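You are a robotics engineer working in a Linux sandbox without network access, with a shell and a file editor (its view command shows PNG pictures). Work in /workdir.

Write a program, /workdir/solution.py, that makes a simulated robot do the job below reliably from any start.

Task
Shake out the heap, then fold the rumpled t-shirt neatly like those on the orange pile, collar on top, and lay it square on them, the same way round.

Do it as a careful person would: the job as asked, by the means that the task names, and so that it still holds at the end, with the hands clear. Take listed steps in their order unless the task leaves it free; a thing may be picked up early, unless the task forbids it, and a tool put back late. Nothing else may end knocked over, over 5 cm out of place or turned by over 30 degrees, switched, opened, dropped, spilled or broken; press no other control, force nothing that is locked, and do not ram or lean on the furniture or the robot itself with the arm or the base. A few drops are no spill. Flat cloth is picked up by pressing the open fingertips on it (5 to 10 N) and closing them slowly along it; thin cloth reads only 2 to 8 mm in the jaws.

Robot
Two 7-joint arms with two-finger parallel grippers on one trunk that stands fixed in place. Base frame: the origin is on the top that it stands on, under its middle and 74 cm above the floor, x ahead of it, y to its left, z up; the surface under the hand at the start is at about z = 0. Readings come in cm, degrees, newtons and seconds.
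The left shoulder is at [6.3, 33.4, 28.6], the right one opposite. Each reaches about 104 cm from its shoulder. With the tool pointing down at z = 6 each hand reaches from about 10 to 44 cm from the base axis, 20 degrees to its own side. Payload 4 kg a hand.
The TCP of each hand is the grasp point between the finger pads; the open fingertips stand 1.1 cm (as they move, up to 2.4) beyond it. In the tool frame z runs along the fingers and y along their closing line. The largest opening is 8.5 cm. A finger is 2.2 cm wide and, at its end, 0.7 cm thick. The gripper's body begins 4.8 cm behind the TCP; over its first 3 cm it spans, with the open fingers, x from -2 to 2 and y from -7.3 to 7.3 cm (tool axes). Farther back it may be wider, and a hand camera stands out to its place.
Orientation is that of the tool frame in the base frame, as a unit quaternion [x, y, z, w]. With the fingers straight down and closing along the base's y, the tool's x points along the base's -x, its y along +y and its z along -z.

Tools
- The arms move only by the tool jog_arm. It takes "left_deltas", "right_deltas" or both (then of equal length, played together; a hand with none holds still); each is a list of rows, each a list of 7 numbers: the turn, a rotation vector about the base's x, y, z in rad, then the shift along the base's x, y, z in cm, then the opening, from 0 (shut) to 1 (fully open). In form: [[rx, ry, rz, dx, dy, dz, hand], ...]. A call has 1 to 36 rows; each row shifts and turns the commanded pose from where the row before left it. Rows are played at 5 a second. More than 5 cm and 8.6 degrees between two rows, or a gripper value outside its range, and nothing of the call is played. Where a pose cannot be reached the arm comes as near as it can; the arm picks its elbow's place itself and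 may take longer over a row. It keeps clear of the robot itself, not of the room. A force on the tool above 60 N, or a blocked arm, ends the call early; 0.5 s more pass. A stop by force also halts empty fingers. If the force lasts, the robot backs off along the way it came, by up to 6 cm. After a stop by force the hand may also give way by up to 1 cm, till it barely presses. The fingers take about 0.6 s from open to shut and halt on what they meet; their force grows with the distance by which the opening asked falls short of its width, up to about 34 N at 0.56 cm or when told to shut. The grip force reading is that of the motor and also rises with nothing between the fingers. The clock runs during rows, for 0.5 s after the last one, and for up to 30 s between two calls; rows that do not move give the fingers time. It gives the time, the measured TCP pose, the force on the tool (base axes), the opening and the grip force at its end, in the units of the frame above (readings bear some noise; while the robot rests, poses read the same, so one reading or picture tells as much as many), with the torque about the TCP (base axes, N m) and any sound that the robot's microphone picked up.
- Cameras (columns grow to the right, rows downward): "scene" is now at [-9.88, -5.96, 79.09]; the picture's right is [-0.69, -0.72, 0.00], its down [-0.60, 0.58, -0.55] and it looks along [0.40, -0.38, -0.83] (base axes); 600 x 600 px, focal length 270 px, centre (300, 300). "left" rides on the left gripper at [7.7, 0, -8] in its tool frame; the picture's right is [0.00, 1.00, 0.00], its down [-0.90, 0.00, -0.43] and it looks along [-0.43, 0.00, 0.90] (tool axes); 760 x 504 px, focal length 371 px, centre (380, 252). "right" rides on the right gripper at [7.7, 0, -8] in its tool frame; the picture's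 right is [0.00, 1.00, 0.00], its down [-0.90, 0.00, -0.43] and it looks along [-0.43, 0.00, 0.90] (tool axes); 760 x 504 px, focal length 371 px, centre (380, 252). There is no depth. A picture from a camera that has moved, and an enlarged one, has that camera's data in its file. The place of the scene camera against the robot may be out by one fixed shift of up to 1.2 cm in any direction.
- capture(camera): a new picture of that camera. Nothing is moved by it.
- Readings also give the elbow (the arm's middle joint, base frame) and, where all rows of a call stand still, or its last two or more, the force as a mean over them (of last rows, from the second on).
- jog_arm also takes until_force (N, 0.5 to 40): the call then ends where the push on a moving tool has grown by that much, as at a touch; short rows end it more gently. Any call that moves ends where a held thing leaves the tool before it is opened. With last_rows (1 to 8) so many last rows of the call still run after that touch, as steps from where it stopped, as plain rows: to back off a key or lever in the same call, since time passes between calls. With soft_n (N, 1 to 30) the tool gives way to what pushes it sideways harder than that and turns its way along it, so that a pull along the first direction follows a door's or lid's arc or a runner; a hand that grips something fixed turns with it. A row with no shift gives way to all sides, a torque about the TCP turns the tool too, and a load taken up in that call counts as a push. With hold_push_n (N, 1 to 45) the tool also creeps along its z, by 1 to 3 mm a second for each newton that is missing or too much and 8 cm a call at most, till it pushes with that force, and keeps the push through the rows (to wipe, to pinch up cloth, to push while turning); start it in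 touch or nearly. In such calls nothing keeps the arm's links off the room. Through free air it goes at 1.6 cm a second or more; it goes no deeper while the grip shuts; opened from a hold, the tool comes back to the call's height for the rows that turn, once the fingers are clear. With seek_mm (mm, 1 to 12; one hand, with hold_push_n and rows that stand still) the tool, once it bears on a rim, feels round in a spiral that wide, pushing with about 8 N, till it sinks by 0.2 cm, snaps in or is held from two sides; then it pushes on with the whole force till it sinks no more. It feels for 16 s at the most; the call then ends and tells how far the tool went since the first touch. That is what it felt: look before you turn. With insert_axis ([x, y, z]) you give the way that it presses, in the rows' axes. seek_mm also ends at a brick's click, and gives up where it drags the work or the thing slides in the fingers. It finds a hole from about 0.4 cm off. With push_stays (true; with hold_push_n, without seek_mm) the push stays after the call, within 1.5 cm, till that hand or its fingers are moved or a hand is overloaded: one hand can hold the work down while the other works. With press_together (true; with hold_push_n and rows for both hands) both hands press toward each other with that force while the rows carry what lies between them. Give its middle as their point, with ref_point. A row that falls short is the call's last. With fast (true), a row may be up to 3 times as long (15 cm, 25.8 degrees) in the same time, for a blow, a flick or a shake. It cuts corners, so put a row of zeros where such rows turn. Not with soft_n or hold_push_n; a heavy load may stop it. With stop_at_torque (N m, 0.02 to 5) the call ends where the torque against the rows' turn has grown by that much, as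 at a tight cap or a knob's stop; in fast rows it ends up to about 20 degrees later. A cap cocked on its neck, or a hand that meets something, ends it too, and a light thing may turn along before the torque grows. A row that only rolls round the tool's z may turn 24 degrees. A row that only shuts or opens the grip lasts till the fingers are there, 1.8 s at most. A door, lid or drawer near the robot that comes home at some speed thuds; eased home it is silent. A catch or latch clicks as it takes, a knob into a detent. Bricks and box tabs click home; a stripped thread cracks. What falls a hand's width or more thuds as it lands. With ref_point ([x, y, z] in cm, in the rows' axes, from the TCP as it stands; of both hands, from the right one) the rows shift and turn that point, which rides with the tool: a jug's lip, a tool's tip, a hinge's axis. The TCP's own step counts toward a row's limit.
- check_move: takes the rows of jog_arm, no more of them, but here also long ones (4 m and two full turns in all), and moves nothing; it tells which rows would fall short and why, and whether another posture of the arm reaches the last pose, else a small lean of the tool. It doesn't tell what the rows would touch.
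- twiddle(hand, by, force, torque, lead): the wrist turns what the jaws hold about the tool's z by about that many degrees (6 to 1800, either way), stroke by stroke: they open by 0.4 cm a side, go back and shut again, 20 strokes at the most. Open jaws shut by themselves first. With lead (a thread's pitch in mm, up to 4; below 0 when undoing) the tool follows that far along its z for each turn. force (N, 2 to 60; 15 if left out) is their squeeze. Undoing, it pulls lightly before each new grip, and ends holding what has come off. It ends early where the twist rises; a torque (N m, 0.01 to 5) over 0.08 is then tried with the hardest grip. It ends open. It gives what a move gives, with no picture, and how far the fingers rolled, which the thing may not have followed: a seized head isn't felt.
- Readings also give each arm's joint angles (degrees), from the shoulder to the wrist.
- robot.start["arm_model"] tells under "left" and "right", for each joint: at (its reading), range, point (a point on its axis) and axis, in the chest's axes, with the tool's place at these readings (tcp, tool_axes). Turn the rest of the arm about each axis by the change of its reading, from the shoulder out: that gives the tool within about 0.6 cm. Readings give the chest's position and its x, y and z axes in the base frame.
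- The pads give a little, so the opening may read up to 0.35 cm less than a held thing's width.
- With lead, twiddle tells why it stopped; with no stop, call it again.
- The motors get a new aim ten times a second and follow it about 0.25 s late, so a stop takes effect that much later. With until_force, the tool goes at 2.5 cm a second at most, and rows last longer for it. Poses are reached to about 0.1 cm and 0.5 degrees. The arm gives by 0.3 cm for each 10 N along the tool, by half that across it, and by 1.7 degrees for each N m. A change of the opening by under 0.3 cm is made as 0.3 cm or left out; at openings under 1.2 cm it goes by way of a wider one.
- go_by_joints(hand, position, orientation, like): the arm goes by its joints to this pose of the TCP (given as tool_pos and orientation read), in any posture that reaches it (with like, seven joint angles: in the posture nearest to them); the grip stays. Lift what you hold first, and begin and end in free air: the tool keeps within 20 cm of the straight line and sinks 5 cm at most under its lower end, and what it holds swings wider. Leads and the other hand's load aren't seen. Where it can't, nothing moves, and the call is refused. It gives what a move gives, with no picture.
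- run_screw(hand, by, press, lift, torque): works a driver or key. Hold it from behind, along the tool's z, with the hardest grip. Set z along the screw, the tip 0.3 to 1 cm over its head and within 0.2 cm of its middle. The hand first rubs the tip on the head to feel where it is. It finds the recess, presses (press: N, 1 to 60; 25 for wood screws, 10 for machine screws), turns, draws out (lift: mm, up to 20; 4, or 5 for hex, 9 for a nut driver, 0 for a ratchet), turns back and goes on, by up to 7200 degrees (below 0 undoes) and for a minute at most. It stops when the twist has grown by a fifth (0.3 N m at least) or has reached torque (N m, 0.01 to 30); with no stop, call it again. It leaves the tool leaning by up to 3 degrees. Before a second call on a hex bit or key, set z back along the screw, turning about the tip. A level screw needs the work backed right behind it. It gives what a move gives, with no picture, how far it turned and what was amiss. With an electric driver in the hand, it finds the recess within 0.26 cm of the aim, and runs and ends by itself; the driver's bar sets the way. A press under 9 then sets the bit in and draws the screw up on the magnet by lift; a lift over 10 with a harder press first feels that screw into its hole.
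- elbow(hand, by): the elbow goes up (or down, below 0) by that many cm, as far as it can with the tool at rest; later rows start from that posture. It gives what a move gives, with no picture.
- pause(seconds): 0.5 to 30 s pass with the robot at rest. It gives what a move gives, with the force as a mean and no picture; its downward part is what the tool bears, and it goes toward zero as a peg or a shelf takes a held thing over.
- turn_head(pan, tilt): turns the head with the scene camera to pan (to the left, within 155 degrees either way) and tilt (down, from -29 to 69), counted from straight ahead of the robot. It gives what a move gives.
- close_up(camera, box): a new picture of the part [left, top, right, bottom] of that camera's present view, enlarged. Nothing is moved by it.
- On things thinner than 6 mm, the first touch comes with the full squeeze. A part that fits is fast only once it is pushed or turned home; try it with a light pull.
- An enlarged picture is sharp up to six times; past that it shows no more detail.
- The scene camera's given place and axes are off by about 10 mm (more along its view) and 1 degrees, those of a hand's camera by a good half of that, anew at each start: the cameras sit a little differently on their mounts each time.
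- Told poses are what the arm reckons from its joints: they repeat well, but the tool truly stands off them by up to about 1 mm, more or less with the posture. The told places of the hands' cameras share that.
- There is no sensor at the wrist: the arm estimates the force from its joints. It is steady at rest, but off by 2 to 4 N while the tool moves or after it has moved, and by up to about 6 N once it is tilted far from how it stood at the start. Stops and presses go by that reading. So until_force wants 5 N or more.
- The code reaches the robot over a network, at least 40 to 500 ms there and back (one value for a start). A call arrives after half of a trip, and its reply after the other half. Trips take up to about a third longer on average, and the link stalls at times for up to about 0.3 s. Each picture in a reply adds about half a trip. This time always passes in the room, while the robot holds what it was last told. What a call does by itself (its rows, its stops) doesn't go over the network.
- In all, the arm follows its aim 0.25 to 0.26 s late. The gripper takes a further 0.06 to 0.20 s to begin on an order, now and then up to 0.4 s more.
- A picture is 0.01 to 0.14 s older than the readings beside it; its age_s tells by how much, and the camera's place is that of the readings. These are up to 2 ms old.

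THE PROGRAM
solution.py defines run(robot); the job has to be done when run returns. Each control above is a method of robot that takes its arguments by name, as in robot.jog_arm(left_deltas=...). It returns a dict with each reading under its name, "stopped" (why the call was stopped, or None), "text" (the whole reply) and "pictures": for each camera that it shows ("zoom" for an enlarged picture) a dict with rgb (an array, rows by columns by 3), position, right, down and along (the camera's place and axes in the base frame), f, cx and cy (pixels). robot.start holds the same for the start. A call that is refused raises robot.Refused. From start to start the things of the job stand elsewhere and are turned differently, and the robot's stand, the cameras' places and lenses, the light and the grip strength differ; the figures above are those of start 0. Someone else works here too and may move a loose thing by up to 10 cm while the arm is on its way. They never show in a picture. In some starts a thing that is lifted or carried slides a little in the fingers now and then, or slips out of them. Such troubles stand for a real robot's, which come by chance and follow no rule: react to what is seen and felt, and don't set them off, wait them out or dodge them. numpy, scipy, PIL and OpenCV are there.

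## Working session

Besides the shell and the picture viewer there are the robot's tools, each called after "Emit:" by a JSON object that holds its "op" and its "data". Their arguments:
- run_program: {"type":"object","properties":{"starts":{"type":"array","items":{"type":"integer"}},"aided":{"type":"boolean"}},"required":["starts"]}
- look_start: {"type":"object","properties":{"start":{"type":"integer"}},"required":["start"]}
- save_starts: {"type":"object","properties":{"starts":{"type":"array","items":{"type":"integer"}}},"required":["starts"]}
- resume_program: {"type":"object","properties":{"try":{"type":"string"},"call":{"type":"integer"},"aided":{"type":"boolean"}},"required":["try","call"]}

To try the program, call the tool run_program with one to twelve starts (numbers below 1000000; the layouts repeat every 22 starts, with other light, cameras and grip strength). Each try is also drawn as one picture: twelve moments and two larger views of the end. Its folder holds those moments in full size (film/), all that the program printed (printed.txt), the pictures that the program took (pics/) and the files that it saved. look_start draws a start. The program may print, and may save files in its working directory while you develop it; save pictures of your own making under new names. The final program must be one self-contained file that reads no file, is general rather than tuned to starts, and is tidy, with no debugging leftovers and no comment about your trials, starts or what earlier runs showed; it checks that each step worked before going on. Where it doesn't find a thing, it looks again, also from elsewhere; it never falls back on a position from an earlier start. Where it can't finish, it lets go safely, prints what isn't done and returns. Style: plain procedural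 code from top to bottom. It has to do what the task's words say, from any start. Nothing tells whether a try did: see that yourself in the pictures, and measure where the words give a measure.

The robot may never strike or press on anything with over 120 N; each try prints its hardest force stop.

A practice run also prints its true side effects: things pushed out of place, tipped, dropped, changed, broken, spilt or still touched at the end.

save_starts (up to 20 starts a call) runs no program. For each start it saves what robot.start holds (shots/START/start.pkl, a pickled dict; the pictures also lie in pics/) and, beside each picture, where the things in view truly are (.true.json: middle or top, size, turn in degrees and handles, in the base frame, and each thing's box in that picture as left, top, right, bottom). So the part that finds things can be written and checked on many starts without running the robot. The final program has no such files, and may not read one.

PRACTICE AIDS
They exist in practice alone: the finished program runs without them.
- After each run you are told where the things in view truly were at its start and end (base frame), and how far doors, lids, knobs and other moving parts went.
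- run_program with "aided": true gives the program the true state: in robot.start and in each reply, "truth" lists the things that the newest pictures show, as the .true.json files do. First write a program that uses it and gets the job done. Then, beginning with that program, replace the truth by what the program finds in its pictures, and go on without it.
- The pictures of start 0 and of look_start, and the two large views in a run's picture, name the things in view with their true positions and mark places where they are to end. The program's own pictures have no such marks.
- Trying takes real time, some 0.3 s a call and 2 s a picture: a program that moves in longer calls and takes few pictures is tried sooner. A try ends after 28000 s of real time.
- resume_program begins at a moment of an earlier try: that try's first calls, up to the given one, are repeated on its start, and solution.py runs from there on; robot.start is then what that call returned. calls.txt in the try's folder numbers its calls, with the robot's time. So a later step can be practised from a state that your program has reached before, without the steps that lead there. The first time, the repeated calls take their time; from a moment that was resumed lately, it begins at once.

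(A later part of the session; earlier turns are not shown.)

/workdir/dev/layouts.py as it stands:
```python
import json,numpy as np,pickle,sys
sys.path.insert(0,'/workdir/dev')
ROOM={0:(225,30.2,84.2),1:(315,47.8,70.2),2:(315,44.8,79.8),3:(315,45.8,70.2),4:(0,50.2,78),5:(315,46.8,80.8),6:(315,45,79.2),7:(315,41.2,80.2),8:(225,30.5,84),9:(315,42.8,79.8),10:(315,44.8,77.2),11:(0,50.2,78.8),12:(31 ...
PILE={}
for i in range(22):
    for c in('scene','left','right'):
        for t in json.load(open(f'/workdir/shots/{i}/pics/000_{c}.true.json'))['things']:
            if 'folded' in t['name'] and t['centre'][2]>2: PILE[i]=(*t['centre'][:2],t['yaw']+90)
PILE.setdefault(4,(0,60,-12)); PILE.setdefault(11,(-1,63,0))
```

```bash
cd /workdir; python3 dev/sum.py 017 | sed 's/! pile at[^P]*//' 
```

```text
1 (4359s) 12:P[.0] 30:F the fingers did not shu@ take_far_corner 32:! pile 100 [-2.6 -8. ] -30.0 P[.48] P[.36] st54.4/4.0 59:stopped in row 18 (left hand): the fo 59:F a hand was held up with@ shake_out 62:! pile 100 [-5. -5.7] -30.0 62:sheet 3.82 take inf P[.0] 68:F the fingers did not shu@ take_far_corner 70:! pile 100 [ 3.2 -9. ] -30.0 70:sheet 5.46 take inf P[3.88] 75:SLIP 77:! pile 100 [-11.9 -5.4] -29.0 77:sheet 5.82 take inf 79:stopped in row 3 (left hand): the for P[.0] 84:! pile 100 [-9.5 -6.4] -30.0 84:sheet 5.47 take inf P[3.4] 91:! pile 100 [-5.6 -2.3] -29.0 91:sheet 5.68 take inf 93:stopped in row 3 (left hand): the for P[.0] 98:! pile 100 [ 3.2 -3.9] -30.0 98:sheet 5.75 take inf 100:stopped in row 3 (left hand): the for P[.0] 105:! pile 100 [ 5.6 -10. ] -29.0 105:sheet 5.61 take inf 107:stopped in row 3 (left hand): the for P[.0] 112:! pile 100 [-2.1 -2.2] -30.0 112:sheet 5.51 take inf 114:stopped in row 2 (left hand): the for P[.0] 119:! pile 100 [-10.3 2.7] -30.0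 119:sheet 5.41 take inf P[4.2] 126:! pile 100 [-5. -3.2] -30.0 126:sheet 5.57 take inf 129:stopped in row 3 (left hand): the for P[.0] 134:! pile 100 [ 0.1 -4.4] -29.0 134:sheet 5.62 take inf 136:stopped in row 3 (left hand): the for P[.0] 141:! pile 100 [ -2.4 -10.1] -29.0 141:sheet 5.25 take inf P[.41] 145:SLIP 145:F the shirt slipped from @ shake_out 146:! out of wall time
13 (4740s) 12:P[.36] P[.31] st41.6/3.8 47:sheet 2.66 47:! guess 1 take 11.4 P[.53,.28] st38.0/4.3 57:Z -1 right 107 66:! open True [-0.6 2. ] -2.0 [17. 3.1] [26.3 29.9] 42.2 0.0 False 66:F the first fold is not n@fold_and_stack 68:sheet 2.3 68:! open True [-0.5 2. ] -2.0 [17. 3.2] [26.5 29.4] 42.1 0.0 False take inf P[.25] P[.56] st51.8/3.7 96:sheet 0.76 take 11.9 P[.59,.39] st40.4/5.8 108:Z -1 right 114 117:! open True [ 0.1 -1.2] -1.0 [12.9 1.2] [25.1 30. ] 45.8 0.0 False 119:sheet 1.1 take 21.1 P[.25,.17] st40.6/4.1 130:Z 1 right 109 139:! open True [ 0.5 -0.3] 1.0 [15. 1.7] [26.2 35.5] 44.9 0.0 True 139:! fold 6 P[.45,.31] 146:F the folded sides are no@ retried 146:! out of wall time
16 (5117s) 12:P[.0] 29:F the fingers did not shu@ take_far_corner P[.0] P[.25] P[.36] st54.5/0.6 70:sheet 1.07 70:! guess 0 take inf P[.31] P[.31] st55.8/2.6 101:sheet 0.65 take 318.7 P[.28] P[.36] st54.2/4.0 128:sheet 0.63 take 12.8 P[.39,.28] st37.8/4.2 139:Z -1 left 112 148:! open True [-0. 0.7] 0.0 [14. 1.2] [24.7 35.2] 39.6 0.0 False 148:F the first fold is not n@fold_and_stack 150:sheet 2.43 150:! open True [-0.1 0.7] 0.0 [14.1 1. ] [24.6 35.4] 39.5 0.0 False take 18.2 P[.25,.28] st43.1/3.6 164:Z 1 left 114 175:! open True [ 0.2 -0.7] -0.0 [14.7 2.4] [28.4 35.5] 47.3 0.0 True 175:! fold 8 P[.31,.39] 183:! strip [19. 21.6] wide 22.1 len 48.8 shoulders [46.8 48. ] 183:! fold 36 P[.28,.36] 191:! pile 99 [ 0.3 -0.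 ] 0.0 193:! packet [22.7 21.6] 96 87 [ 2.2 -1.3] 0.0 193:! move 19 P[.64,.76] 206:! done 97 [-1. 0.] 0.0 beyond 1.3 206:! SUCCESS
17 (4422s) 12:P[.26] P[.4] st54.4/4.6 53:! pile 100 [-9.5 -2. ] -30.0 53:sheet 1.35 53:! guess 1 take 13.2 P[.43,.43] st40.6/4.2 64:Z -1 right 461 73:! pile 100 [-6.9 -7.9] -30.0 73:! open True [-0.2 4.7] -11.0 [12.4 6. ] [24.7 47.3] 36.8 57.6 False 73:F the first fold is not n@fold_and_stack 75:! pile 100 [ -2.3 -12. ] -30.0 75:sheet 2.99 75:! open True [-0.3 4.6] -11.0 [12.5 6.2] [24.8 47.2] 36.8 57.0 False take inf 77:stopped in row 2 (left hand): the for P[.0] 80:F the fingers did not shu@ take_far_corner 82:! pile 100 [ 9.2 -2.1] -30.0 82:sheet 2.99 82:! open True [-0.3 4.6] -11.0 [12.4 6.4] [24.2 46. ] 37.0 57.4 False take inf 85:SLIP P[4.22] 87:SLIP 89:! pile 100 [11.3 -1.7] -29.0 89:sheet 3.28 89:! open True [-0.3 4.7] -11.0 [12.5 6.3] [28. 43.7] 36.6 56.8 False take 15.7 P[.4,.0] 94:F the fingers did not shu@ hang_by_side 96:! pile 100 [-7.8 -6.1] -28.0 96:sheet 3.3 96:! open True [-0.1 4.7] -10.0 [10.8 6.3] [22. 56.5] 36.5 50.6 False take inf P[.0] 101:F the fingers did not shu@ take_far_corner 103:! pile 100 [-1. 5.8] -30.0 103:sheet 3.11 103:! open True [-0.1 4.7] -9.0 [11. 6.3] [27.1 41.3] 36.0 57.8 False take 25.2 P[.53,.0] 108:F the fingers did not shu@hang_by_side 110:! pile 100 [ 2.9 -2. ] -30.0 110:sheet 3.31 110:! open True [-0.2 4.8] -8.0 [10.1 4.8] [21.4 55.6] 35.9 28.2 False take inf 112:stopped in row 2 (left hand): the for P[.0] 115:F the fingers did not shu@ take_far_corner 117:! pile 100 [ 2.9 -5.6] -29.0 117:sheet 2.77 117:! open True [0. 4.8] -8.0 [9.8 5.1] [23.5 45.7] 35.9 58.0 False take inf 119:stopped in row 2 (left hand): the for P[.0] 124:! pile 100 [ 1.6 -4.3] -29.0 124:sheet 2.22 124:! open True [-0. 4.7] -7.0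 [9.9 4.8] [26.4 38.6] 35.4 56.8 False take 9.5 127:stopped in row 2 (left hand): the for P[.33,.0] 130:F the fingers did not shu@hang_by_side 130:! out of wall time
19 (4704s) 12:P[.29] P[.32] st57.0/2.9 52:sheet 0.87 take 10.6 P[.4,.4] st40.5/3.3 63:Z 1 right 345 69:stopped in row 1 (right hand): the ar 69:F a hand was held up with@fold_and_stack 70:! straighten 71:out of reach, approached as far as the arm 72:out of reach, approached as far as the arm P[.68] P[.68] st54.3/3.6 107:sheet 1.93 107:! guess 0 take inf P[.32] P[.43] st57.2/3.8 136:! out of wall time
2 (5056s) 12:P[.29] P[.38] st54.4/4.4 53:sheet 2.26 53:! guess 0 take inf P[.38] P[.38] st54.5/4.0 81:sheet 0.69 take 16.8 P[.35,.45] st40.3/5.4 92:Z 1 right 168 101:! open True [-0.9 -0. ] 1.0 [10.7 2.3] [26.5 34.2] 45.0 0.0 False 101:F the first fold is not n@fold_and_stack 103:sheet 1.49 103:! open True [-0.9 0. ] 1.0 [10.7 2.1] [26.3 34.4] 45.0 0.0 False take 23.5 P[.32,.45] st40.4/4.1 117:Z 1 right 285 126:sheet 0.46 take 27.4 P[.35,.35] st40.6/4.0 138:Z 1 right 165 147:! open True [ 1.7 -0.8] 3.0 [14.4 1.7] [26.7 34.7] 43.6 0.0 True 147:! fold 74 P[.32,.35] 156:! strip [18.1 20.3] wide 20.4 len 47.7 shoulders [43.7 47.5] 156:! fold 25 P[.38,.32] 163:! pile 100 [0. 0.] 0.0 165:! packet [23.5 21. ] 93 94 [-0. -0.8] 0.0 165:! move 15 P[.8,.8] 177:! done 97 [-0.7 0. ] -1.0 beyond 1.8 177:! SUCCESS
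3 (4677s) 12:P[.25] P[.32] st53.4/2.5 55:! pile 100 [-12.9 0.2] -30.0 55:sheet 0.82 take 27.0 P[.61,.4] st40.5/3.7 66:Z -1 right 481 75:! pile 100 [ 0.5 -12.1] -30.0 75:sheet 2.87 75:! open True [ 0.7 -1. ] -2.0 [13. 1.2] [26.5 34.9] 45.6 49.1 False take 24.1 P[.47,.47] st40.4/3.1 84:SLIP 84:F the shirt slipped from @hang_by_side 85:out of reach, approached as far as the arm 92:! pile 100 [-6. 12.1] -30.0 94:! pile 100 [ 6. -14.9] -25.0 94:sheet 5.81 take inf P[.51] P[.47] st54.2/4.7 118:stopped in row 18 (left hand): the fo 118:F a hand was held up with@ shake_out 121:! pile 100 [-7.2 14.2] -22.0 121:sheet 3.52 take inf P[.68] P[.65] st44.0/3.5 143:! out of wall time
5 (4879s) 12:P[.0] 29:F the fingers did not shu@ take_far_corner P[.04] P[.43] P[.32] st54.5/2.6 66:sheet 0.74 take 12.6 P[.48,.36] st40.5/2.8 77:Z -1 right 95 87:! open True [0.5 3.3] 0.0 [16. 9.] [24. 33.] 41.9 0.0 False 87:F the first fold is not n@fold_and_stack 89:sheet 2.49 89:! open True [0.4 3.3] 0.0 [16.1 9. ] [24. 33.] 41.9 0.0 False take inf P[.28] P[.41] st51.8/3.5 117:sheet 1.46 117:! guess 1 take 17.7 P[.43,.43] st43.0/3.9 129:Z -1 right 96 138:! open True [-1.1 0.8] -2.0 [13. 1.8] [26.6 32.2] 44.0 0.0 False 140:sheet 1.4 140:! open True [-1.1 0.7] -2.0 [12.9 1.8] [26.5 32.2] 44.0 0.0 False take 9.2 P[.28,.28] st43.1/3.2 152:Z 1 right 81 161:! open True [0.1 0.8] 1.0 [15.5 0.3] [27.7 35.1] 45.7 0.0 True 161:! fold 9 P[.24,.28] 168:! strip [20. 20.7] wide 21.2 len 47.6 shoulders [46.3 46.7] 168:! fold 17 P[.41,.41] 178:! pile 99 [-0. 0.3] 0.0 180:! packet [22.9 21.6] 93 83 [ 1.3 -0.5] 1.0 180:! move 25 P[.76,.76] 192:! done 86 [-0.2 -0.3] 1.0 beyond 3.0 192:F the shirt does not lie @fold_and_stack 192:! out of wall time
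6 (4481s) 12:P[.36] P[.36] st57.0/3.6 52:sheet 0.84 take 14.5 P[.51,.44] st40.4/4.1 63:Z -1 right 137 69:out of reach, approached as far as the arm 74:! open True [0.5 3.4] -1.0 [15.2 2.6] [26.7 29. ] 40.8 0.0 False 74:F the first fold is not n@fold_and_stack 76:sheet 2.47 76:! open True [0.6 3.5] -0.0 [15.1 2.3] [26.6 28.9] 40.8 0.0 False take inf P[.29] P[.36] st54.4/4.9 103:sheet 0.97 take 13.3 P[.61,.32] st35.0/6.4 112:Z -1 right 130 121:! open True [ 0.5 -2. ] -1.0 [13.4 5.5] [27.4 30.1] 42.7 0.0 False 123:sheet 2.34 123:! open True [ 0.6 -2.1] -1.0 [14.5 7.6] [26.2 31.6] 42.7 0.0 False take inf P[.29] P[.44] st54.3/5.2 148:! out of wall time
7 (4324s) 13:P[.0] 30:F the fingers did not shu@ take_far_corner P[.0] P[.0] P[.2] P[.4] st57.0/2.9 75:sheet 1.07 take 18.1 P[.28,.28] st40.4/5.6 86:Z 1 right 214 95:sheet 1.06 take 29.6 P[.44,.44] st40.5/3.7 107:Z 1 right 140 118:! open True [ 1.5 -0.9] 3.0 [12.7 1.6] [26.3 36. ] 46.4 0.0 False 118:F the first fold is not n@fold_and_stack 120:sheet 0.75 take 31.4 P[.28,.32] st43.1/5.1 133:Z 1 right 223 141:! out of wall time
8 (4699s) 12:P[.24] P[.33] st54.4/3.1 51:sheet 1.45 51:! guess 0 take inf P[.24] P[.33] st54.5/4.9 79:sheet 1.75 79:! guess 0 take inf P[.24] P[.48] st57.1/3.0 109:sheet 0.84 take 30.2 P[.24,.33] st42.9/6.5 121:Z -1 right 144 130:sheet 2.06 130:! open True [-0.8 0.3] -2.0 [17. 6.6] [26.6 36.4] 41.5 11.5 False take 24.0 P[.2,.24] st43.2/7.0 142:Z -1 right 94 151:! open True [-0.9 0.5] 1.0 [17.2 8.9] [19.7 32.8] 43.0 0.0 False 151:F the first fold is not n@fold_and_stack 153:sheet 2.3 153:! open True [-0.9 0.5] 1.0 [17.2 8.8] [19.7 32.7] 42.9 0.0 False take inf P[.29] P[.29] st51.9/3.1 178:! out of wall time
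9 (4325s) 12:P[.0] 29:F the fingers did not shu@ take_far_corner P[.28] P[.4] st57.1/3.3 61:sheet 0.75 take 10.8 P[.53,.28] st40.2/5.5 72:Z -1 right 173 81:! open True [ 0.8 -0. ] 0.0 [12.5 1.6] [26.4 33.5] 44.0 0.0 False 81:F the first fold is not n@fold_and_stack 83:sheet 1.44 83:! open True [ 0.8 -0.1] 0.0 [12.3 1.8] [26.4 33.3] 44.1 0.0 False take 8.7 P[.25,.28] st43.0/5.3 96:Z 1 right 113 105:! open True [ 0.1 -0.6] 1.0 [14.1 2.4] [27.8 34.3] 45.9 0.0 True 105:! fold 12 P[.45,.35] 112:! strip [18. 21.5] wide 21.4 len 47.6 shoulders [45.7 46.8] 112:! fold 29 P[.28,.45] 119:! pile 99 [0. 0.] 0.0 121:! packet [24.2 20.9] 93 90 [ 0.2 -1. ] 0.0 121:! move 13 P[.68,.72] 134:! done 98 [-1. -0.2] -3.0 beyond 1.3 134:! SUCCESS
```

```bash
cd /workdir; cat dev/t_fr.py; python3 dev/t_fr.py 017 6 5 z 13 16 2 5 6 7 8 9 | tail -3
```

```text
# t_fr.py RUN cols k name[,name] [starts]: views in their logged frames
exec(open('/workdir/dev/t_z.py').read().split('\nif __name__')[0])
run,cols,k,names=sys.argv[1:5]; ims=[];labs=[]
BOX=dict(z=((-32,-8),(32,54)),drawn=((-32,-8),(32,54)),strip=((-18,-8),(18,54)),packet=((-18,18),(18,54)))
for d in ([f'/workdir/runs/{run}_start{s}' for s in sys.argv[5:]] or sorted(glob.glob(f'/workdir/runs/{run}_start*'))):
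    n=0; seen=set()
    for l in open(d+'/log.txt'):
        m=re.match(r'\[(\d+) ',l); n=int(m[1]) if m else n
        m=re.match(r'FRAME (\w+) \[(.*)\]',l)
        if m and m[1] in names.split(',') and (m[1],m[2]) not in seen:
            seen.add((m[1],m[2])); frame=np.array(m[2].split(),float); f=f'{d}/view_{n:03d}_{m[1]}.pkl'
            if not glob.glob(f): continue
            im,px,shirt=shirt_frame_view(f,frame,*BOX.get(m[1],BOX['packet']),int(k))
            for x in(-10.6,10.6): cv2.polylines(im,[px([[x,0],[x,46.5]])],True,(255,255,0),1)
            if m[1] in('z','drawn'): cv2.polylines(im,[px(OUTLINE)],True,(0,255,0),1)
            if shirt:
                for i,c in enumerate(within(np.array(shirt['own_corners']+[shirt['neck']]),frame)): cv2.circle(im,tuple(px(c).tolist()),3,(0,0,255),-1); cv2.putText(im,'0123N'[i],tuple(px(c).tolist()),0,0.6,(0,255,255),2)
            cv2.putText(im,f"{d.split('start')[-1]} {n} {m[1]}",(3,18),0,0.6,(255,255,0),2); ims.append(im[...,::-1])
H=max(i.shape[0] for i in ims); W=max(i.shape[1] for i in ims); cols=int(cols)
out=np.zeros((-(-len(ims)//cols)*H,cols*W,3),np.uint8)
for j,i in enumerate(ims): out[j//cols*H:j//cols*H+i.shape[0],j%cols*W:j%cols*W+i.shape[1]]=i
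cv2.imwrite('/workdir/view/m.png',out); print(out.shape)
(930, 1920, 3)
```

View /workdir/view/m.png

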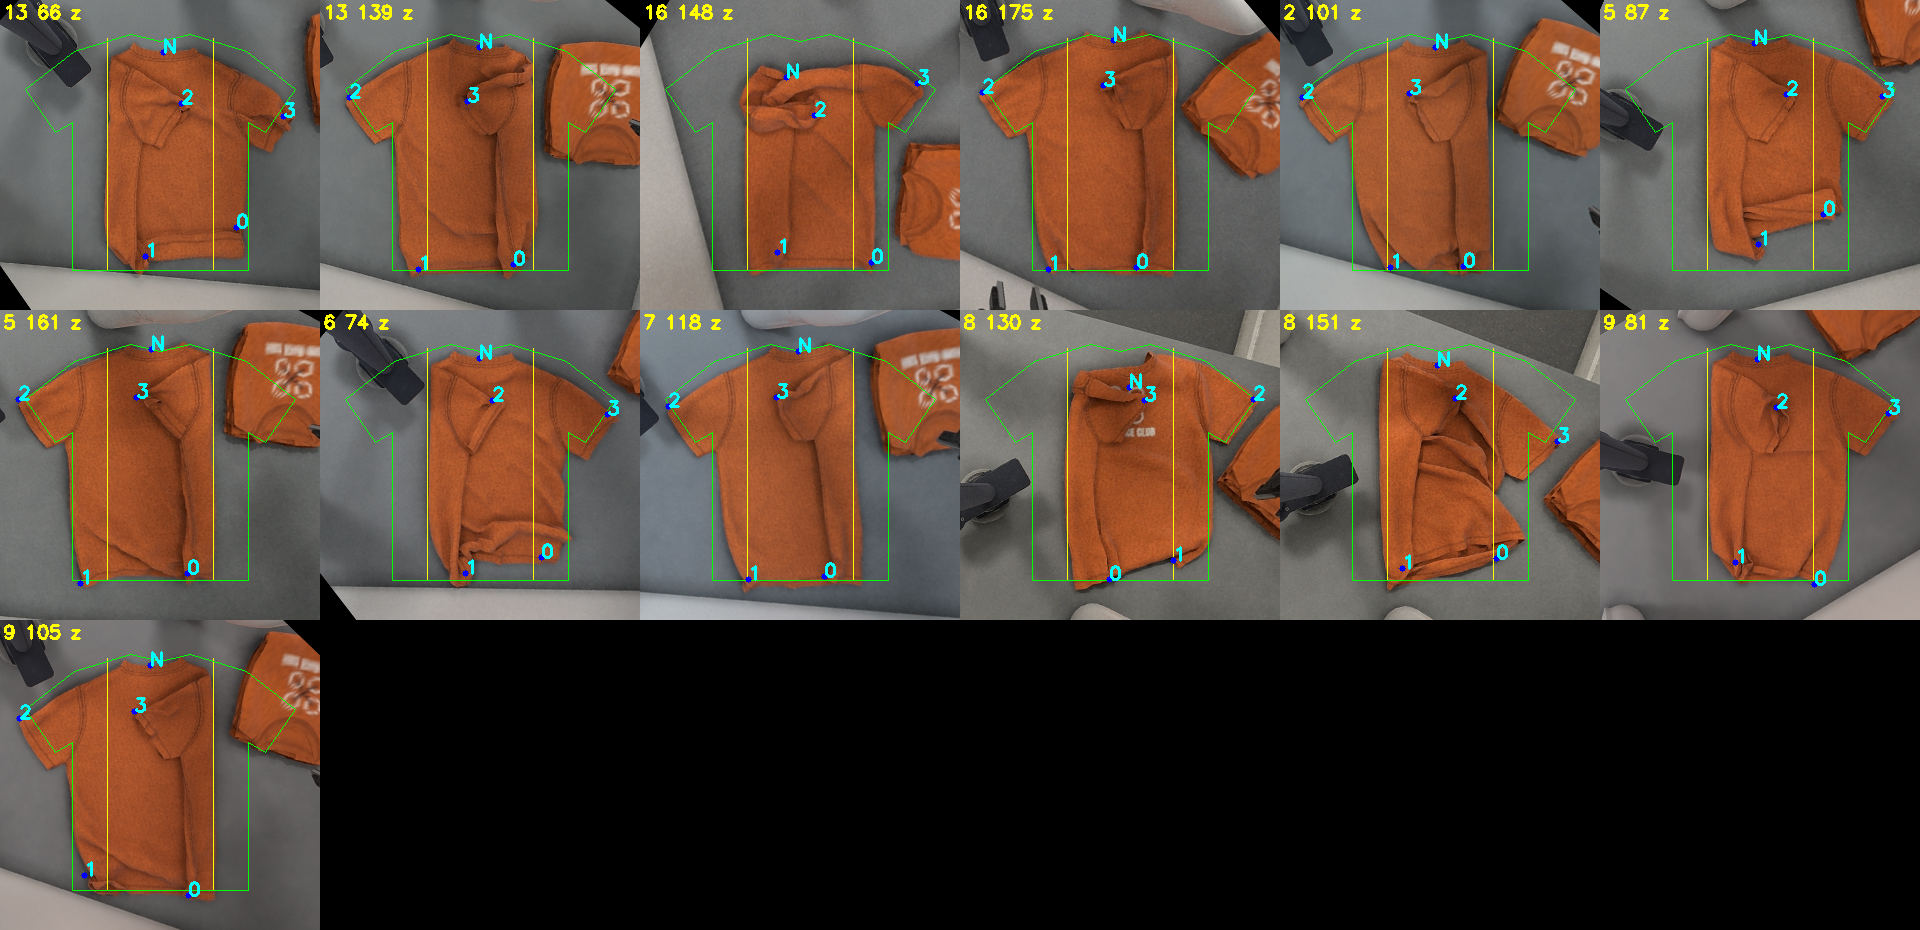

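```bash
cd /workdir; for s in 2 9 16 5; do grep TRUTH runs/017_start$s/log.txt | cut -c1-1100; done; ls runs/017_start9 runs/017_start9/film | head -90 | tr '\n' ' '
```

```text
TRUTH [{'name': 'orange club t-shirt', 'centre': [36.5, 38.3, 5.4], 'corners': [[22.4, 40.2, 5.5], [36.2, 22.0, 5.7], [52.2, 35.0, 4.9], [38.4, 53.0, 5.1]], 'top_z': 8.2, 'own_corners': [[48.0, 31.3, 4.0], [36.2, 22.0, 5.7], [35.4, 38.5, 4.6], [37.2, 32.9, 6.2]], 'lies_open': 0.28, 'neck': [42.4, 29.4, 6.0]}, {'name': 'folded orange t-shirt', 'centre': [37.1, 38.1, 3.1], 'size': [21.5, 24.4, 2.1], 'yaw': -140.0, 'tilt': 0, 'foot_top_z': [2.1, 4.1]}, {'name': 'folded orange t-shirt', 'centre': [37.7, 37.3, 1.0], 'size': [21.5, 24.4, 2.1], 'yaw': -142.0, 'tilt': 0, 'foot_top_z': [-0.2, 2.2]}]
TRUTH [{'name': 'orange club t-shirt', 'centre': [32.9, 44.0, 5.5], 'corners': [[18.6, 44.8, 6.1], [32.5, 29.5, 4.9], [49.0, 42.7, 4.8], [32.8, 59.1, 5.8]], 'top_z': 9.0, 'own_corners': [[46.8, 39.6, 6.0], [35.2, 33.5, 8.0], [37.6, 42.6, 4.6], [33.9, 39.6, 5.2]], 'lies_open': 0.28, 'neck': [39.4, 35.3, 6.5]}, {'name': 'folded orange t-shirt', 'centre': [33.6, 43.2, 3.1], 'size': [21.5, 24.4, 2.1], 'yaw': -130.0, 'tilt': 0, 'foot_top_z': [2.1, 4.1]}, {'name': 'folded orange t-shirt', 'centre': [35.0, 42.9, 1.0], 'size': [21.5, 24.4, 2.1], 'yaw': -133.0, 'tilt': 0, 'foot_top_z': [-0.2, 2.2]}]
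TRUTH [{'name': 'orange club t-shirt', 'centre': [35.2, 44.5, 5.5], 'corners': [[21.1, 50.6, 5.7], [30.1, 30.4, 4.5], [49.9, 40.7, 6.0], [40.1, 58.4, 4.6]], 'top_z': 7.6, 'own_corners': [[42.9, 36.6, 4.7], [36.5, 33.9, 4.8], [39.2, 41.4, 4.8], [37.0, 39.0, 6.2]], 'lies_open': 0.28, 'neck': [39.2, 34.0, 4.5]}, {'name': 'folded orange t-shirt', 'centre': [35.2, 44.5, 3.1], 'size': [21.5, 24.4, 2.1], 'yaw': -154.0, 'tilt': 0, 'foot_top_z': [2.1, 4.1]}, {'name': 'folded orange t-shirt', 'centre': [36.0, 43.9, 1.0], 'size': [21.5, 24.4, 2.1], 'yaw': -156.0, 'tilt': 0, 'foot_top_z': [-0.2, 2.2]}]
TRUTH [{'name': 'orange club t-shirt', 'centre': [39.7, 47.9, 5.5], 'corners': [[39.1, 63.3, 5.6], [24.8, 49.0, 5.0], [37.7, 31.9, 6.2], [54.9, 47.6, 3.7]], 'top_z': 7.7, 'own_corners': [[54.0, 45.9, 4.6], [42.6, 36.6, 4.3], [44.9, 42.2, 5.4], [42.2, 43.2, 6.5]], 'lies_open': 0.29, 'neck': [47.5, 40.4, 4.3]}, {'name': 'folded orange t-shirt', 'centre': [39.1, 48.3, 3.1], 'size': [21.5, 24.4, 2.1], 'yaw': -134.0, 'tilt': 0, 'foot_top_z': [2.1, 4.1]}, {'name': 'folded orange t-shirt', 'centre': [40.0, 48.0, 1.0], 'size': [21.5, 24.4, 2.1], 'yaw': -137.0, 'tilt': 0, 'foot_top_z': [-0.2, 2.2]}]
runs/017_start9: calls.pkl calls.txt dbg_012_pile.png dbg_014_shirt.png dbg_024_apex.png dbg_024_shirt.png dbg_028_missed.png dbg_031_apex.png dbg_031_shirt.png dbg_041_tip.png dbg_057_hang.png dbg_061_sheet.png dbg_061_shirt.png dbg_072_front.png dbg_076_zhang.png dbg_081_shirt.png dbg_081_z.png dbg_083_sheet.png dbg_083_shirt.png dbg_083_z.png dbg_096_front.png dbg_100_zhang.png dbg_105_shirt.png dbg_105_z.png dbg_112_shirt.png dbg_112_strip.png dbg_121_packet.png dbg_129_over.png dbg_131_down.png dbg_134_endclose.png film film.png front_072.pkl front_096.pkl log.txt pics printed.txt solution.py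 view_012_pile.pkl view_014_shirt.pkl view_024_apex.pkl view_024_shirt.pkl view_031_apex.pkl view_031_shirt.pkl view_041_tip.pkl view_061_sheet.pkl view_061_shirt.pkl view_081_shirt.pkl view_081_z.pkl view_083_sheet.pkl view_083_shirt.pkl view_083_z.pkl view_105_shirt.pkl view_105_z.pkl view_112_shirt.pkl view_112_strip.pkl view_121_packet.pkl view_134_endclose.pkl  runs/017_start9/film: 00_0s.png 01_14s.png 02_27s.png 03_54s.png 04_99s.png 05_120s.png 06_147s.png 07_174s.png 08_211s.png 09_265s.png 10_315s.png 11_362s.png 
```

```bash
cd /workdir; python3 - <<'E'
import cv2,numpy as np,glob
ims=[]
for s in (2,9,16,5):
    f=cv2.imread(f'runs/017_start{s}/film.png'); print(f.shape)
    d=cv2.imread(sorted(glob.glob(f'runs/017_start{s}/dbg_*_down.png'))[-1]); e=cv2.imread(sorted(glob.glob(f'runs/017_start{s}/dbg_*_endclose.png'))[-1])
    p=sorted(glob.glob(f'runs/017_start{s}/pics/*.png'))[-1]; print(p)
    p=cv2.imread(p)
    ims.append(np.vstack([cv2.resize(d,(480,480)),cv2.resize(p[:,128:632],(480,480))]))
cv2.imwrite('view/m.png',np.hstack(ims))
E
```

```text
(1000, 1280, 3)
runs/017_start2/pics/215_left.png
(1000, 1280, 3)
runs/017_start9/pics/166_left.png
(1000, 1280, 3)
runs/017_start16/pics/246_left.png
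(1000, 1280, 3)
runs/017_start5/pics/228_left.png
```

View /workdir/view/m.png

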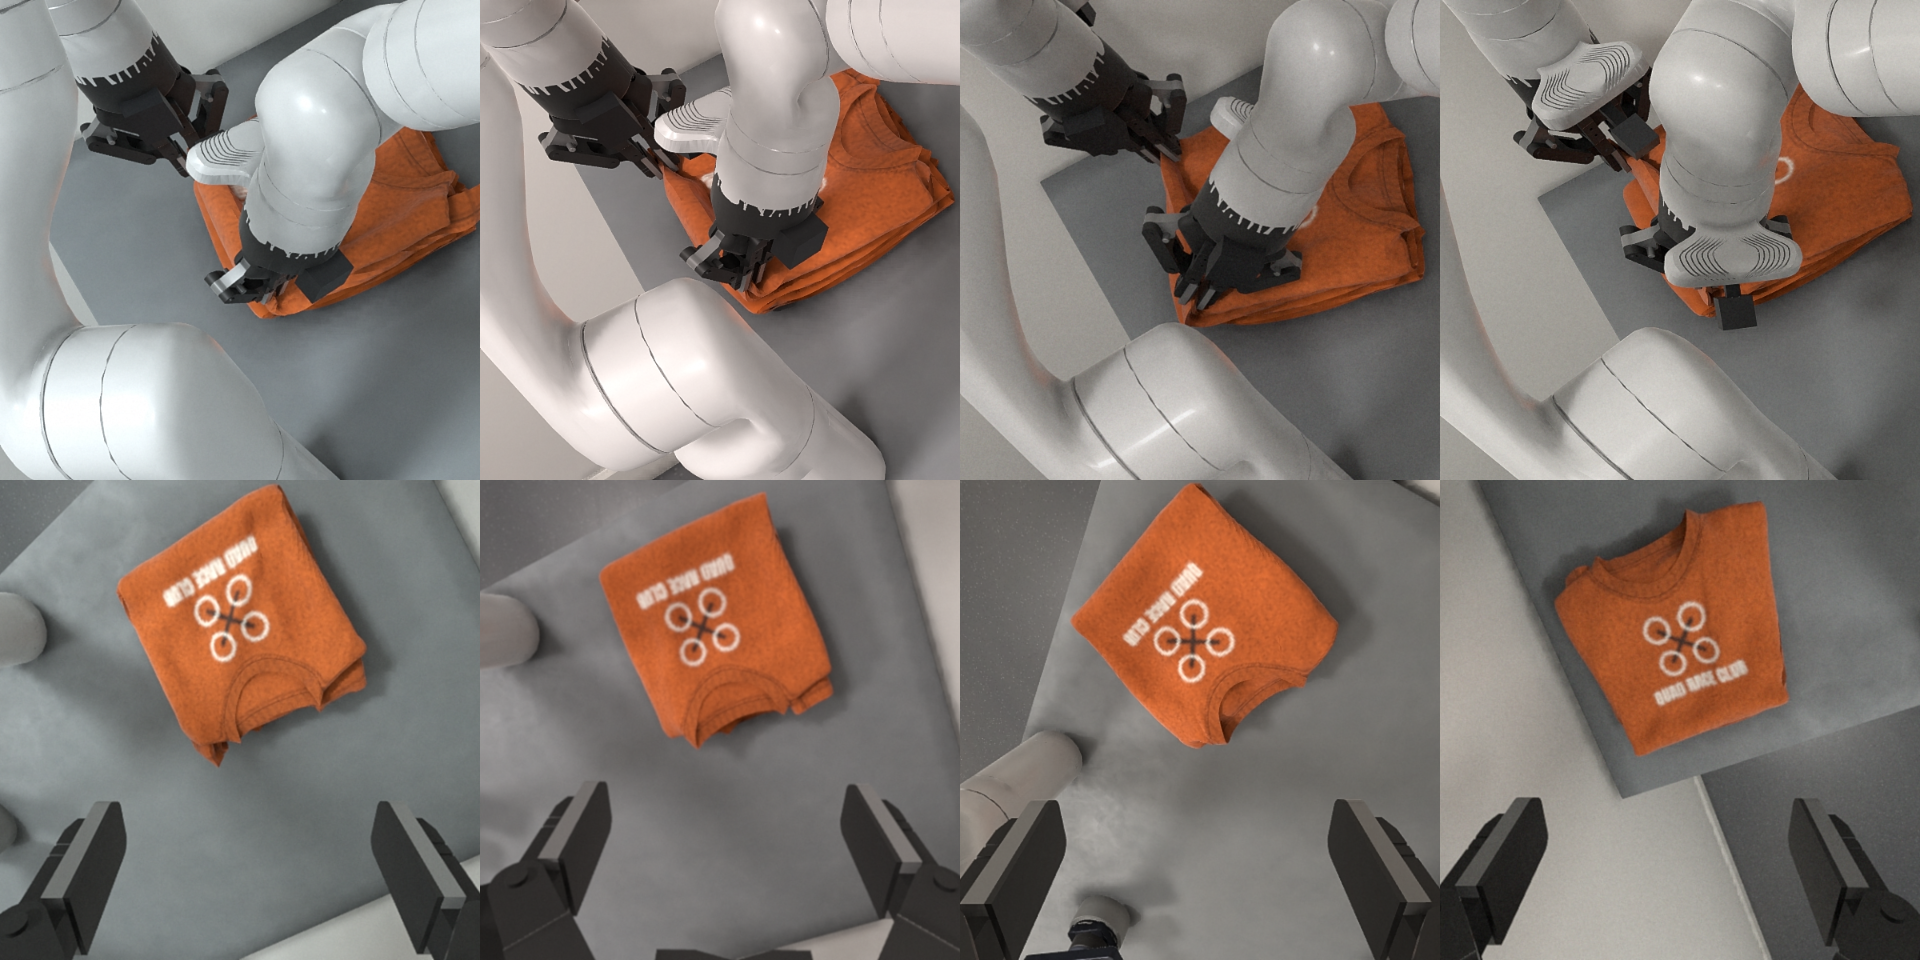

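View /workdir/runs/017_start9/film.png

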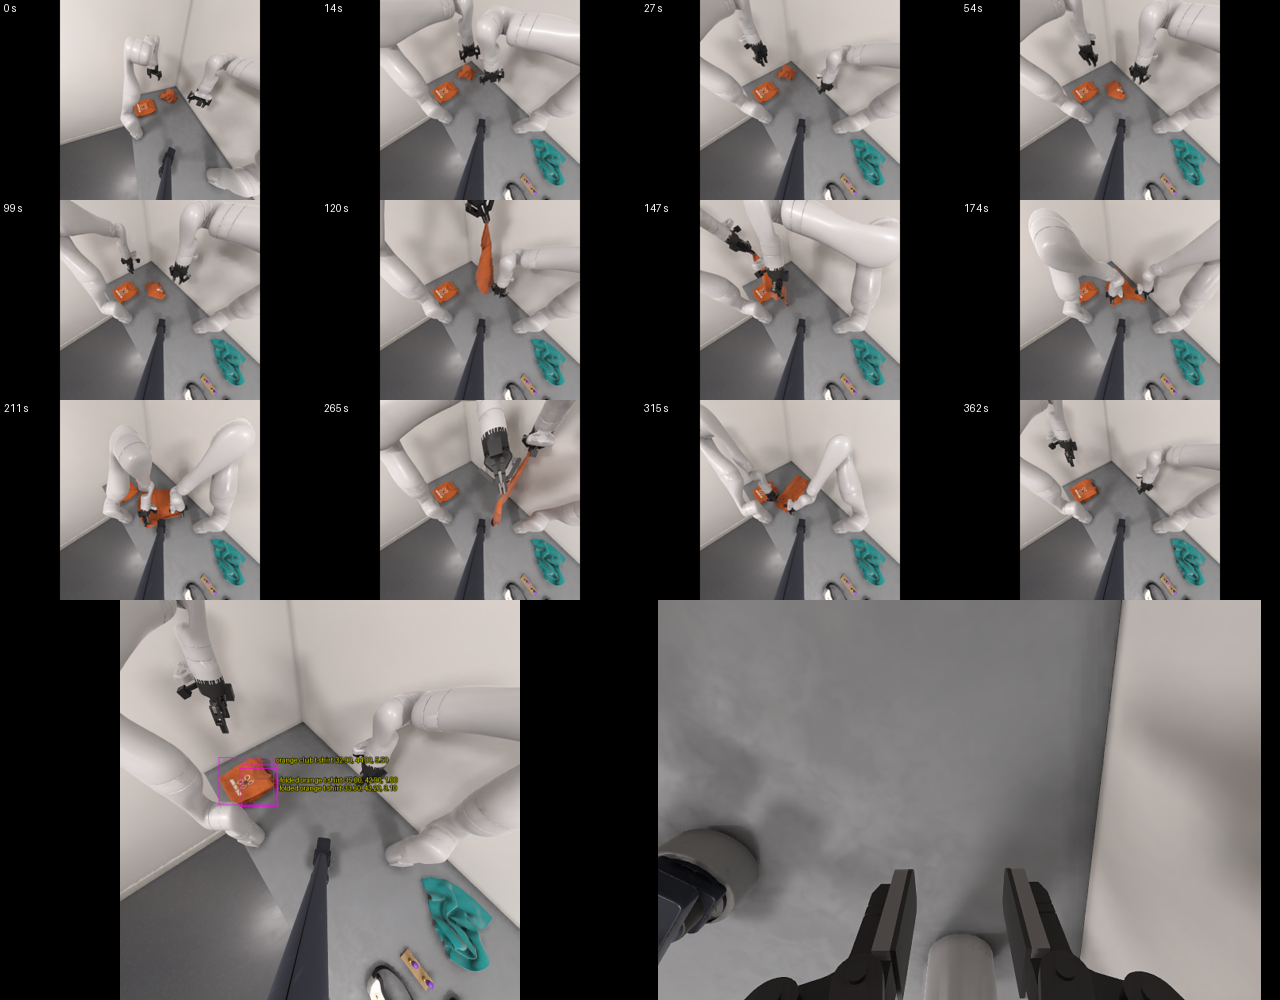

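```bash
cd /workdir; cat dev/t_terms.py; cat dev/dry.sh; sed -n 1,200p dev/offline.py; ls shots | tr '\n' ' '
```

```text
exec(open('/workdir/dev/t_map.py').read().split("\nif __name__")[0])
ims=[]
def log(*a):
    if a[0]=='places stacking': print('  ',a[1].round(),end='')
for I in map(int,sys.argv[1:]):
    for f in list(globals().values()):
        if hasattr(f,'cache_clear'): f.cache_clear()
    setup(I); known.pile_size=np.array([23,21.])
    if abs(wrap(known.pile[2]-known.room[0]))>90: known.pile[2]+=180
    print('layout',I,'stack hand',stacking_hand(),known.pile)
    for side in(1,-1):
      for hem in HANDS:
        c,f=first_fold_places(side,hem)[0]
        fold=SHOULDER_GRIPS*[1,.5]
        steps=[(first_fold_points(side)[:, [-1, 5, 3, 1]], hem, 0, 0),(second_fold_points(side, open_grips(side))[:, [0, 2, -1]], hem, 90 + 90 * side, 30),(halving_points()[:, [0, 2, -1]], min(HANDS,key=lambda h:rough_cost(halving_points()[:, [0, 2, -1]],h,f)), 90, 15),(joined(at(fold, 0), at(fold, 12)), stacking_hand(), 90, 15)]
        cr=(np.maximum(4 - table_room(placed(np.vstack([SIDE_CORNERS * [-side, 1], SHOULDER_GRIPS + [0, 2]]), f)), 0) ** 2)
        print('  ',side,hem[0],round(c),f.round(),'ZBSF',[round(pinch_cost(p,h,f,*w)) for p,h,*w in steps],'rough',[round(float(rough_cost(p,h,f))) for p,h,*w in steps],'cramp',cr.round(),'crowd',round(float(crowding_cost(placed(covered(ONCE_FOLDED*[side,1]),f),4))))
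        if c<400 and (I,side)!=0:
            im=canvas(); draw(im,placed([[0,0],[12,0]],known.pile),(0,0,0)); draw(im,placed(ONCE_FOLDED*[side,1],f)); draw(im,placed(STRIP*[1,.5],f),(0,255,0)); cv2.putText(im,f'{I} {side}{hem[0]} {c:.0f}',(5,430),0,1,(255,255,255),2); ims.append(im)
mont(ims,'/workdir/view/m.png',4,400,['']*len(ims))
#!/bin/bash
# dry.sh "A LIST" "B LIST": two dry runs side by side
cd /workdir; export OMP_NUM_THREADS=1; cp solution.py /tmp/sol_dry.py
(timeout ${TO:-570} python3 dev/t_dry.py $1 > /tmp/a.txt 2>&1) & timeout ${TO:-570} python3 dev/t_dry.py $2 > /tmp/b.txt 2>&1; wait
cat /tmp/a.txt /tmp/b.txt | grep -v -e ^cpu -e EXC.Sys | sed "s/The shirt lies.*//; s/'//g; s/Trying again.*//; s/Starting over.*//; s/  */ /g" | tr '\n' ' ' | sed 's/\([0-9]*\.[0-3]: \)/\n\1/g' | cut -c1-420
import sys,glob,time,pickle; sys.path.insert(0,'/workdir/dev')
from layouts import ROOM,PILE
exec(''.join(open(f).read() for f in sorted(glob.glob('/workdir/src/*.py'))))
np.set_printoptions(precision=1,suppress=True,linewidth=200)
log=dbg=keep=snap=lambda *a,**k:None
STACK=1
def fake(i):
    s=pickle.load(open(f'/workdir/shots/{i}/start.pkl','rb')); begin(SimpleNamespace(start=s)); known.room=np.array(ROOM[i%22],float); known.scene={k:np.array(v) for k,v in s["pictures"]["scene"].items()}; return s
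0 1 10 11 12 13 14 15 16 17 18 19 2 20 21 22 23 3 4 5 6 7 8 9 
```

```bash
cd /workdir; cat dev/t_dry.py dev/fakebot.py; python3 - <<'E'
import cv2,numpy as np,glob
ims=[cv2.imread(sorted(glob.glob(f'shots/{s}/pics/*scene.png'))[0]) for s in (4,11,8)]
cv2.imwrite('view/m.png',np.hstack(ims))
E
```

```text
import os,sys; sys.path.insert(0,'/workdir/dev')
exec(open('/workdir/solution.py').read().replace("open('log.txt','a')","open('/dev/null','a')")); exec(open('/workdir/dev/fakebot.py').read())
from layouts import *
import json,time
V=os.environ.get('V')
def short(a):
    k=a[0]
    return f'spread {a[4]:.0f}' if k=='spread' else f'take {a[2]:.0f}' if k=='take side' else f'Z{a[1]}{a[2][0]} {a[3]} {a[4].round()} {a[-1]}' if k=='first fold' else f'B {a[2]}' if k=='second fold' else ' '.join(map(str,a))
def low():
    if b.low[0]<-1.5: print('LOW',b.low[0],b.low[1],b.low[2][:3],end=' | ')
    if b.short: print('SHORT',b.short,end=' | ')
    b.low=(9,None); b.short=0
snap=dbg=save_state=lambda *a,**k:None
def take_tip(hand,expected):
    travel({hand:viewing_poses(hand,at(expected,0),38,{})[0]}); way=angle(expected-fingertips(OTHER[hand])[:2])
    pinch(plan_strokes({hand: at([expected] * 3, [0, 15, 30])}, way, 30)[1],way)
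def watch(middle,size,z): stand_back(at(middle,z),0.4*size); return SimpleNamespace(pic=None)
take_picture=scene_picture=measure_pile=lambda *a:None
plan_view=lambda *a:SimpleNamespace(pic=None)
W=SimpleNamespace()
_tfc=take_far_corner
def take_far_corner(view,hand):
    if W.n>5: raise SystemError('no side')
    return _tfc(view,hand)
def shirt_view(v):
    low(); W.n+=1
    if W.n>14: raise SystemError('loop')
    xy=square(known.shirt,90); poly=placed(W.poly,W.frame)
    m=cv2.fillPoly(np.zeros(xy.shape[:2],np.uint8),[np.round((poly-xy[0,0])/PIXEL).astype(np.int32)],1)>0
    return SimpleNamespace(xy=xy,shirt=m,seen=m|True,pic=None,z=0,rim=xy[m&(signed_distance(~m)<1.5*PIXEL)])
def log(*a):
    k=a[0]
    if k=='FAILED':
        W.n+=1; W.fails+=1
        if W.fails>int(os.environ.get('F',2)): print(*a); raise SystemError('failed')
    if k=='trail frame': W.frame=a[1]; W.poly=np.array([[-1,0],[4,-6],[38,-7],[42,0],[38,7],[4,6]]); W.sheet=False
    if k=='spread':
        W.opts[tuple(placed(a[3][None,:2]*[0,15],a[2])[0].round(3))]=a
    if k=='first fold': W.frame=a[4]+W.rng.normal(0,1,3)*[1,1,2]; W.poly=ONCE_FOLDED*[a[1],1]; W.held=a[8]; W.sheet=False
    if k in('places','places spread','places stacking'):
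        if V: print(*a)
    elif k=='! fold':
        print('B' if len(W.poly)>4 else 'S',a[1],end=' | ')
    elif k in('! move','! straighten') or not str(k).startswith(('[','  ','stretch','trail','!','PINCH','FRAME','shirt area','spread','pile')): print(short(a),end=' | ')
_fo=fold_over
def fold_over(*a):
    _fo(*a); W.poly=STRIP if len(W.poly)>4 else STRIP*[1,.51]
_spread=spread
def spread(tip):
    W.opts={}; _spread(tip); a=W.opts[tuple(known.shirt.round(3))]
    print(f'spread {a[1]:.0f}+{a[4]:.0f} sw{a[5]} {a[6][0]}{a[7][0]}',end=' | ')
    W.sheet=True; W.frame,W.side=a[2],a[3][1]; W.hem=SIGNS[tip]*(1 if MODE<2 else -1); W.poly=SHEET*[W.hem,W.side]
def fitted_sides(view):
    return [(placed(SHEET_GRIPS*[W.hem,W.side],W.frame),W.frame[2]+angle(np.array([31*W.hem,18*W.side])))] if W.sheet else []
def find_face(pic,z,w,near): return 1,near
def stretch(most): return min(most,38) if most<50 else 53
def printed(v,b): return b&False
def face(*a): pass
def dev_again(): return False
known.pile_face=None
def look_down(target,size,z,hands=HANDS,distance=42,f=look_down): f(target,size,z,hands,distance); return SimpleNamespace(pic=None)
def facing_side(h,s): return -W.held
def check_stack(f): low(); print('DONE',end=' ')
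def survey():
    known.room=np.array(ROOM[i%22],float); known.pile=np.array(PILE[i],float); known.pile_size=np.array([23,21.]); known.pile_top=4.1
    known.scene={k:np.array(v) for k,v in b.start['pictures']['scene'].items()}
    if i==4: known.pile=np.array([0.1,54.8,-22])
    if abs(wrap(known.pile[2]-known.room[0]))>90: known.pile[2]+=180
    return []
def find_pile_and_heap(p):
    travel({h:viewing_poses(h,at([35,15*SIGNS[h]],0),42,{})[0] for h in HANDS[:1]})
    W.frame=np.r_[[np.array(t['centre'][:2]) for t in json.load(open(f'/workdir/shots/{i}/pics/000_scene.true.json'))['things'] if 'club' in t['name']][0],0]
    W.poly=10*unit(np.arange(0,360,30)); known.shirt=W.frame[:2]
def disk(name):
    f0=globals()[name].__wrapped__
    def f(*a):
        p=f'/tmp/cache/{i}_{name}_{"_".join(map(str,a))}.pkl'
        if not os.path.exists(p): pickle.dump(f0(*a),open(p,'wb'))
        return pickle.load(open(p,'rb'))
    f.cache_clear=lambda:None; globals()[name]=f
os.makedirs('/tmp/cache',exist_ok=True)
_travel=travel
def travel(*o):
    try: _travel(*o)
    except Failed:
        pickle.dump(({k:v for k,v in vars(known).items() if k!='robot'},o),open(f'/tmp/stuck{i}.pkl','wb')); raise
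for n in('first_fold_places','spread_places'): disk(n)
_pc=plan_carry
def plan_carry(starts,ends,outward=None,slack=15,turn=None):
    c,p=_pc(starts,ends,outward,slack,turn)
    if c>float(os.environ.get('C',1e9)):
        print('\n  carry',round(c),[f.name for f in _tb.extract_stack()][-5:-1])
        for h in p:
            r=clearance(h,p[h],other_shape(h,p)); r0=clearance(h,p[h])
            for q,a,a0 in zip(p[h],r,r0): print('     ',h,q.round()[:6],round(a,1),round(a0,1))
    return c,p
for a in sys.argv[1:]:
    i,MODE=map(int,a.split('.')); W.n=W.fails=0; W.rng=np.random.default_rng(i*4+MODE); W.sheet=False; W.held=1 if MODE%2==0 else -1
    for f in list(globals().values()):
        if hasattr(f,'cache_clear'): f.cache_clear()
    b=Bot(i); t=time.time(); print(a,end=': ')
    try: _run(b)
    except Exception: print('    EXC',_tb.format_exc().strip().split('\n')[-1],[(f.name,f.lineno) for f in _tb.extract_tb(sys.exc_info()[2])][-3:])
    print('cpu',round(time.time()-t,1),'sim',b.r['time'],'resets',b.resets,flush=True)
# kinematic stand-in for catching plain bugs before a real try (exec'd after solution.py)
import pickle
class Bot:
    Refused=RuntimeError
    def __init__(s,i):
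        s.start=pickle.load(open(f'/workdir/shots/{i}/start.pkl','rb')); s.r={k:v for k,v in s.start.items() if k!='pictures'}; s.low=(9,None); s.resets=s.short=0
    def jog_arm(s,**k):
        r=s.r=dict(s.r); r['stopped']=None; r['text']=''
        n=len(k.get('left_deltas',k.get('right_deltas',[]))); assert 0<n<=36
        cs={h:9 for h in HANDS}
        for i in range(n):
            P={}
            for h in HANDS:
                if h+'_deltas' in k:
                    row=k[h+'_deltas'][i]; lim=3 if k.get('fast') else 1
                    assert np.linalg.norm(row[3:6])<=5*lim and np.degrees(np.linalg.norm(row[:3]))<=8.6*lim,row
                    r[h+'_tool_pos']=list(np.add(r[h+'_tool_pos'],row[3:6])); r[h+'_orientation']=list((Rotation.from_rotvec(row[:3])*Rotation.from_quat(r[h+'_orientation'])).as_quat()); r[h+'_width']=max(row[6]*8.5,0.25)
                P[h]=poses_of(r[h+'_tool_pos'],Rotation.from_quat(r[h+'_orientation']),r[h+'_width'])[0]
                j=np.array([r[h+'_joint angles']])
                for _ in range(3): j=stepped(h,j,P[h])
                r[h+'_joint angles']=list(j[0])
                off=np.linalg.norm(chain(h,j)[2][0]-P[h][:3])
                if off>1.5 and h+'_deltas' in k: s.short=max(s.short,round(off,1))
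            for h in HANDS:
                c=clearance(h,P[h],arm_shape(OTHER[h],P[OTHER[h]],np.array(r[OTHER[h]+'_joint angles']))[0],np.array(r[h+'_joint angles']))[0]
                cs[h]=min(cs[h],round(c,1))
                if c<s.low[0] and h+'_deltas' in k: s.low=(round(c,1),h,P[h].round(),np.round(r[h+'_joint angles']))
        r['time']=round(r['time']+0.5+0.2*n,1)
        if os.environ.get('T'): print('\n   ',[f.name for f in _tb.extract_stack()][-5:-2],n,*[f'{h[0]}{P[h].round()} j{np.round(r[h+"_joint angles"])[[0,2,3,5]]} c{cs[h]}' for h in HANDS if h+'_deltas' in k],end='')
        return r
    def go_by_joints(s,hand,position,orientation,like):
        s.r=dict(s.r); s.r[hand+'_joint angles']=like; s.r['time']+=2; s.resets+=1; return s.r
    def elbow(s,hand,by):
        s.r=dict(s.r); j=np.array([s.r[hand+'_joint angles']]); s.r['time']+=1.5; s.resets+=1
        for _ in range(12):
            j[0,2]-=np.sign(j[0,2])*min(max(abs(j[0,2])-20,0),6); j=stepped(hand,j,known.pose[hand],np.arange(7)!=2)
        s.r[hand+'_joint angles']=list(j[0]); return s.r
```

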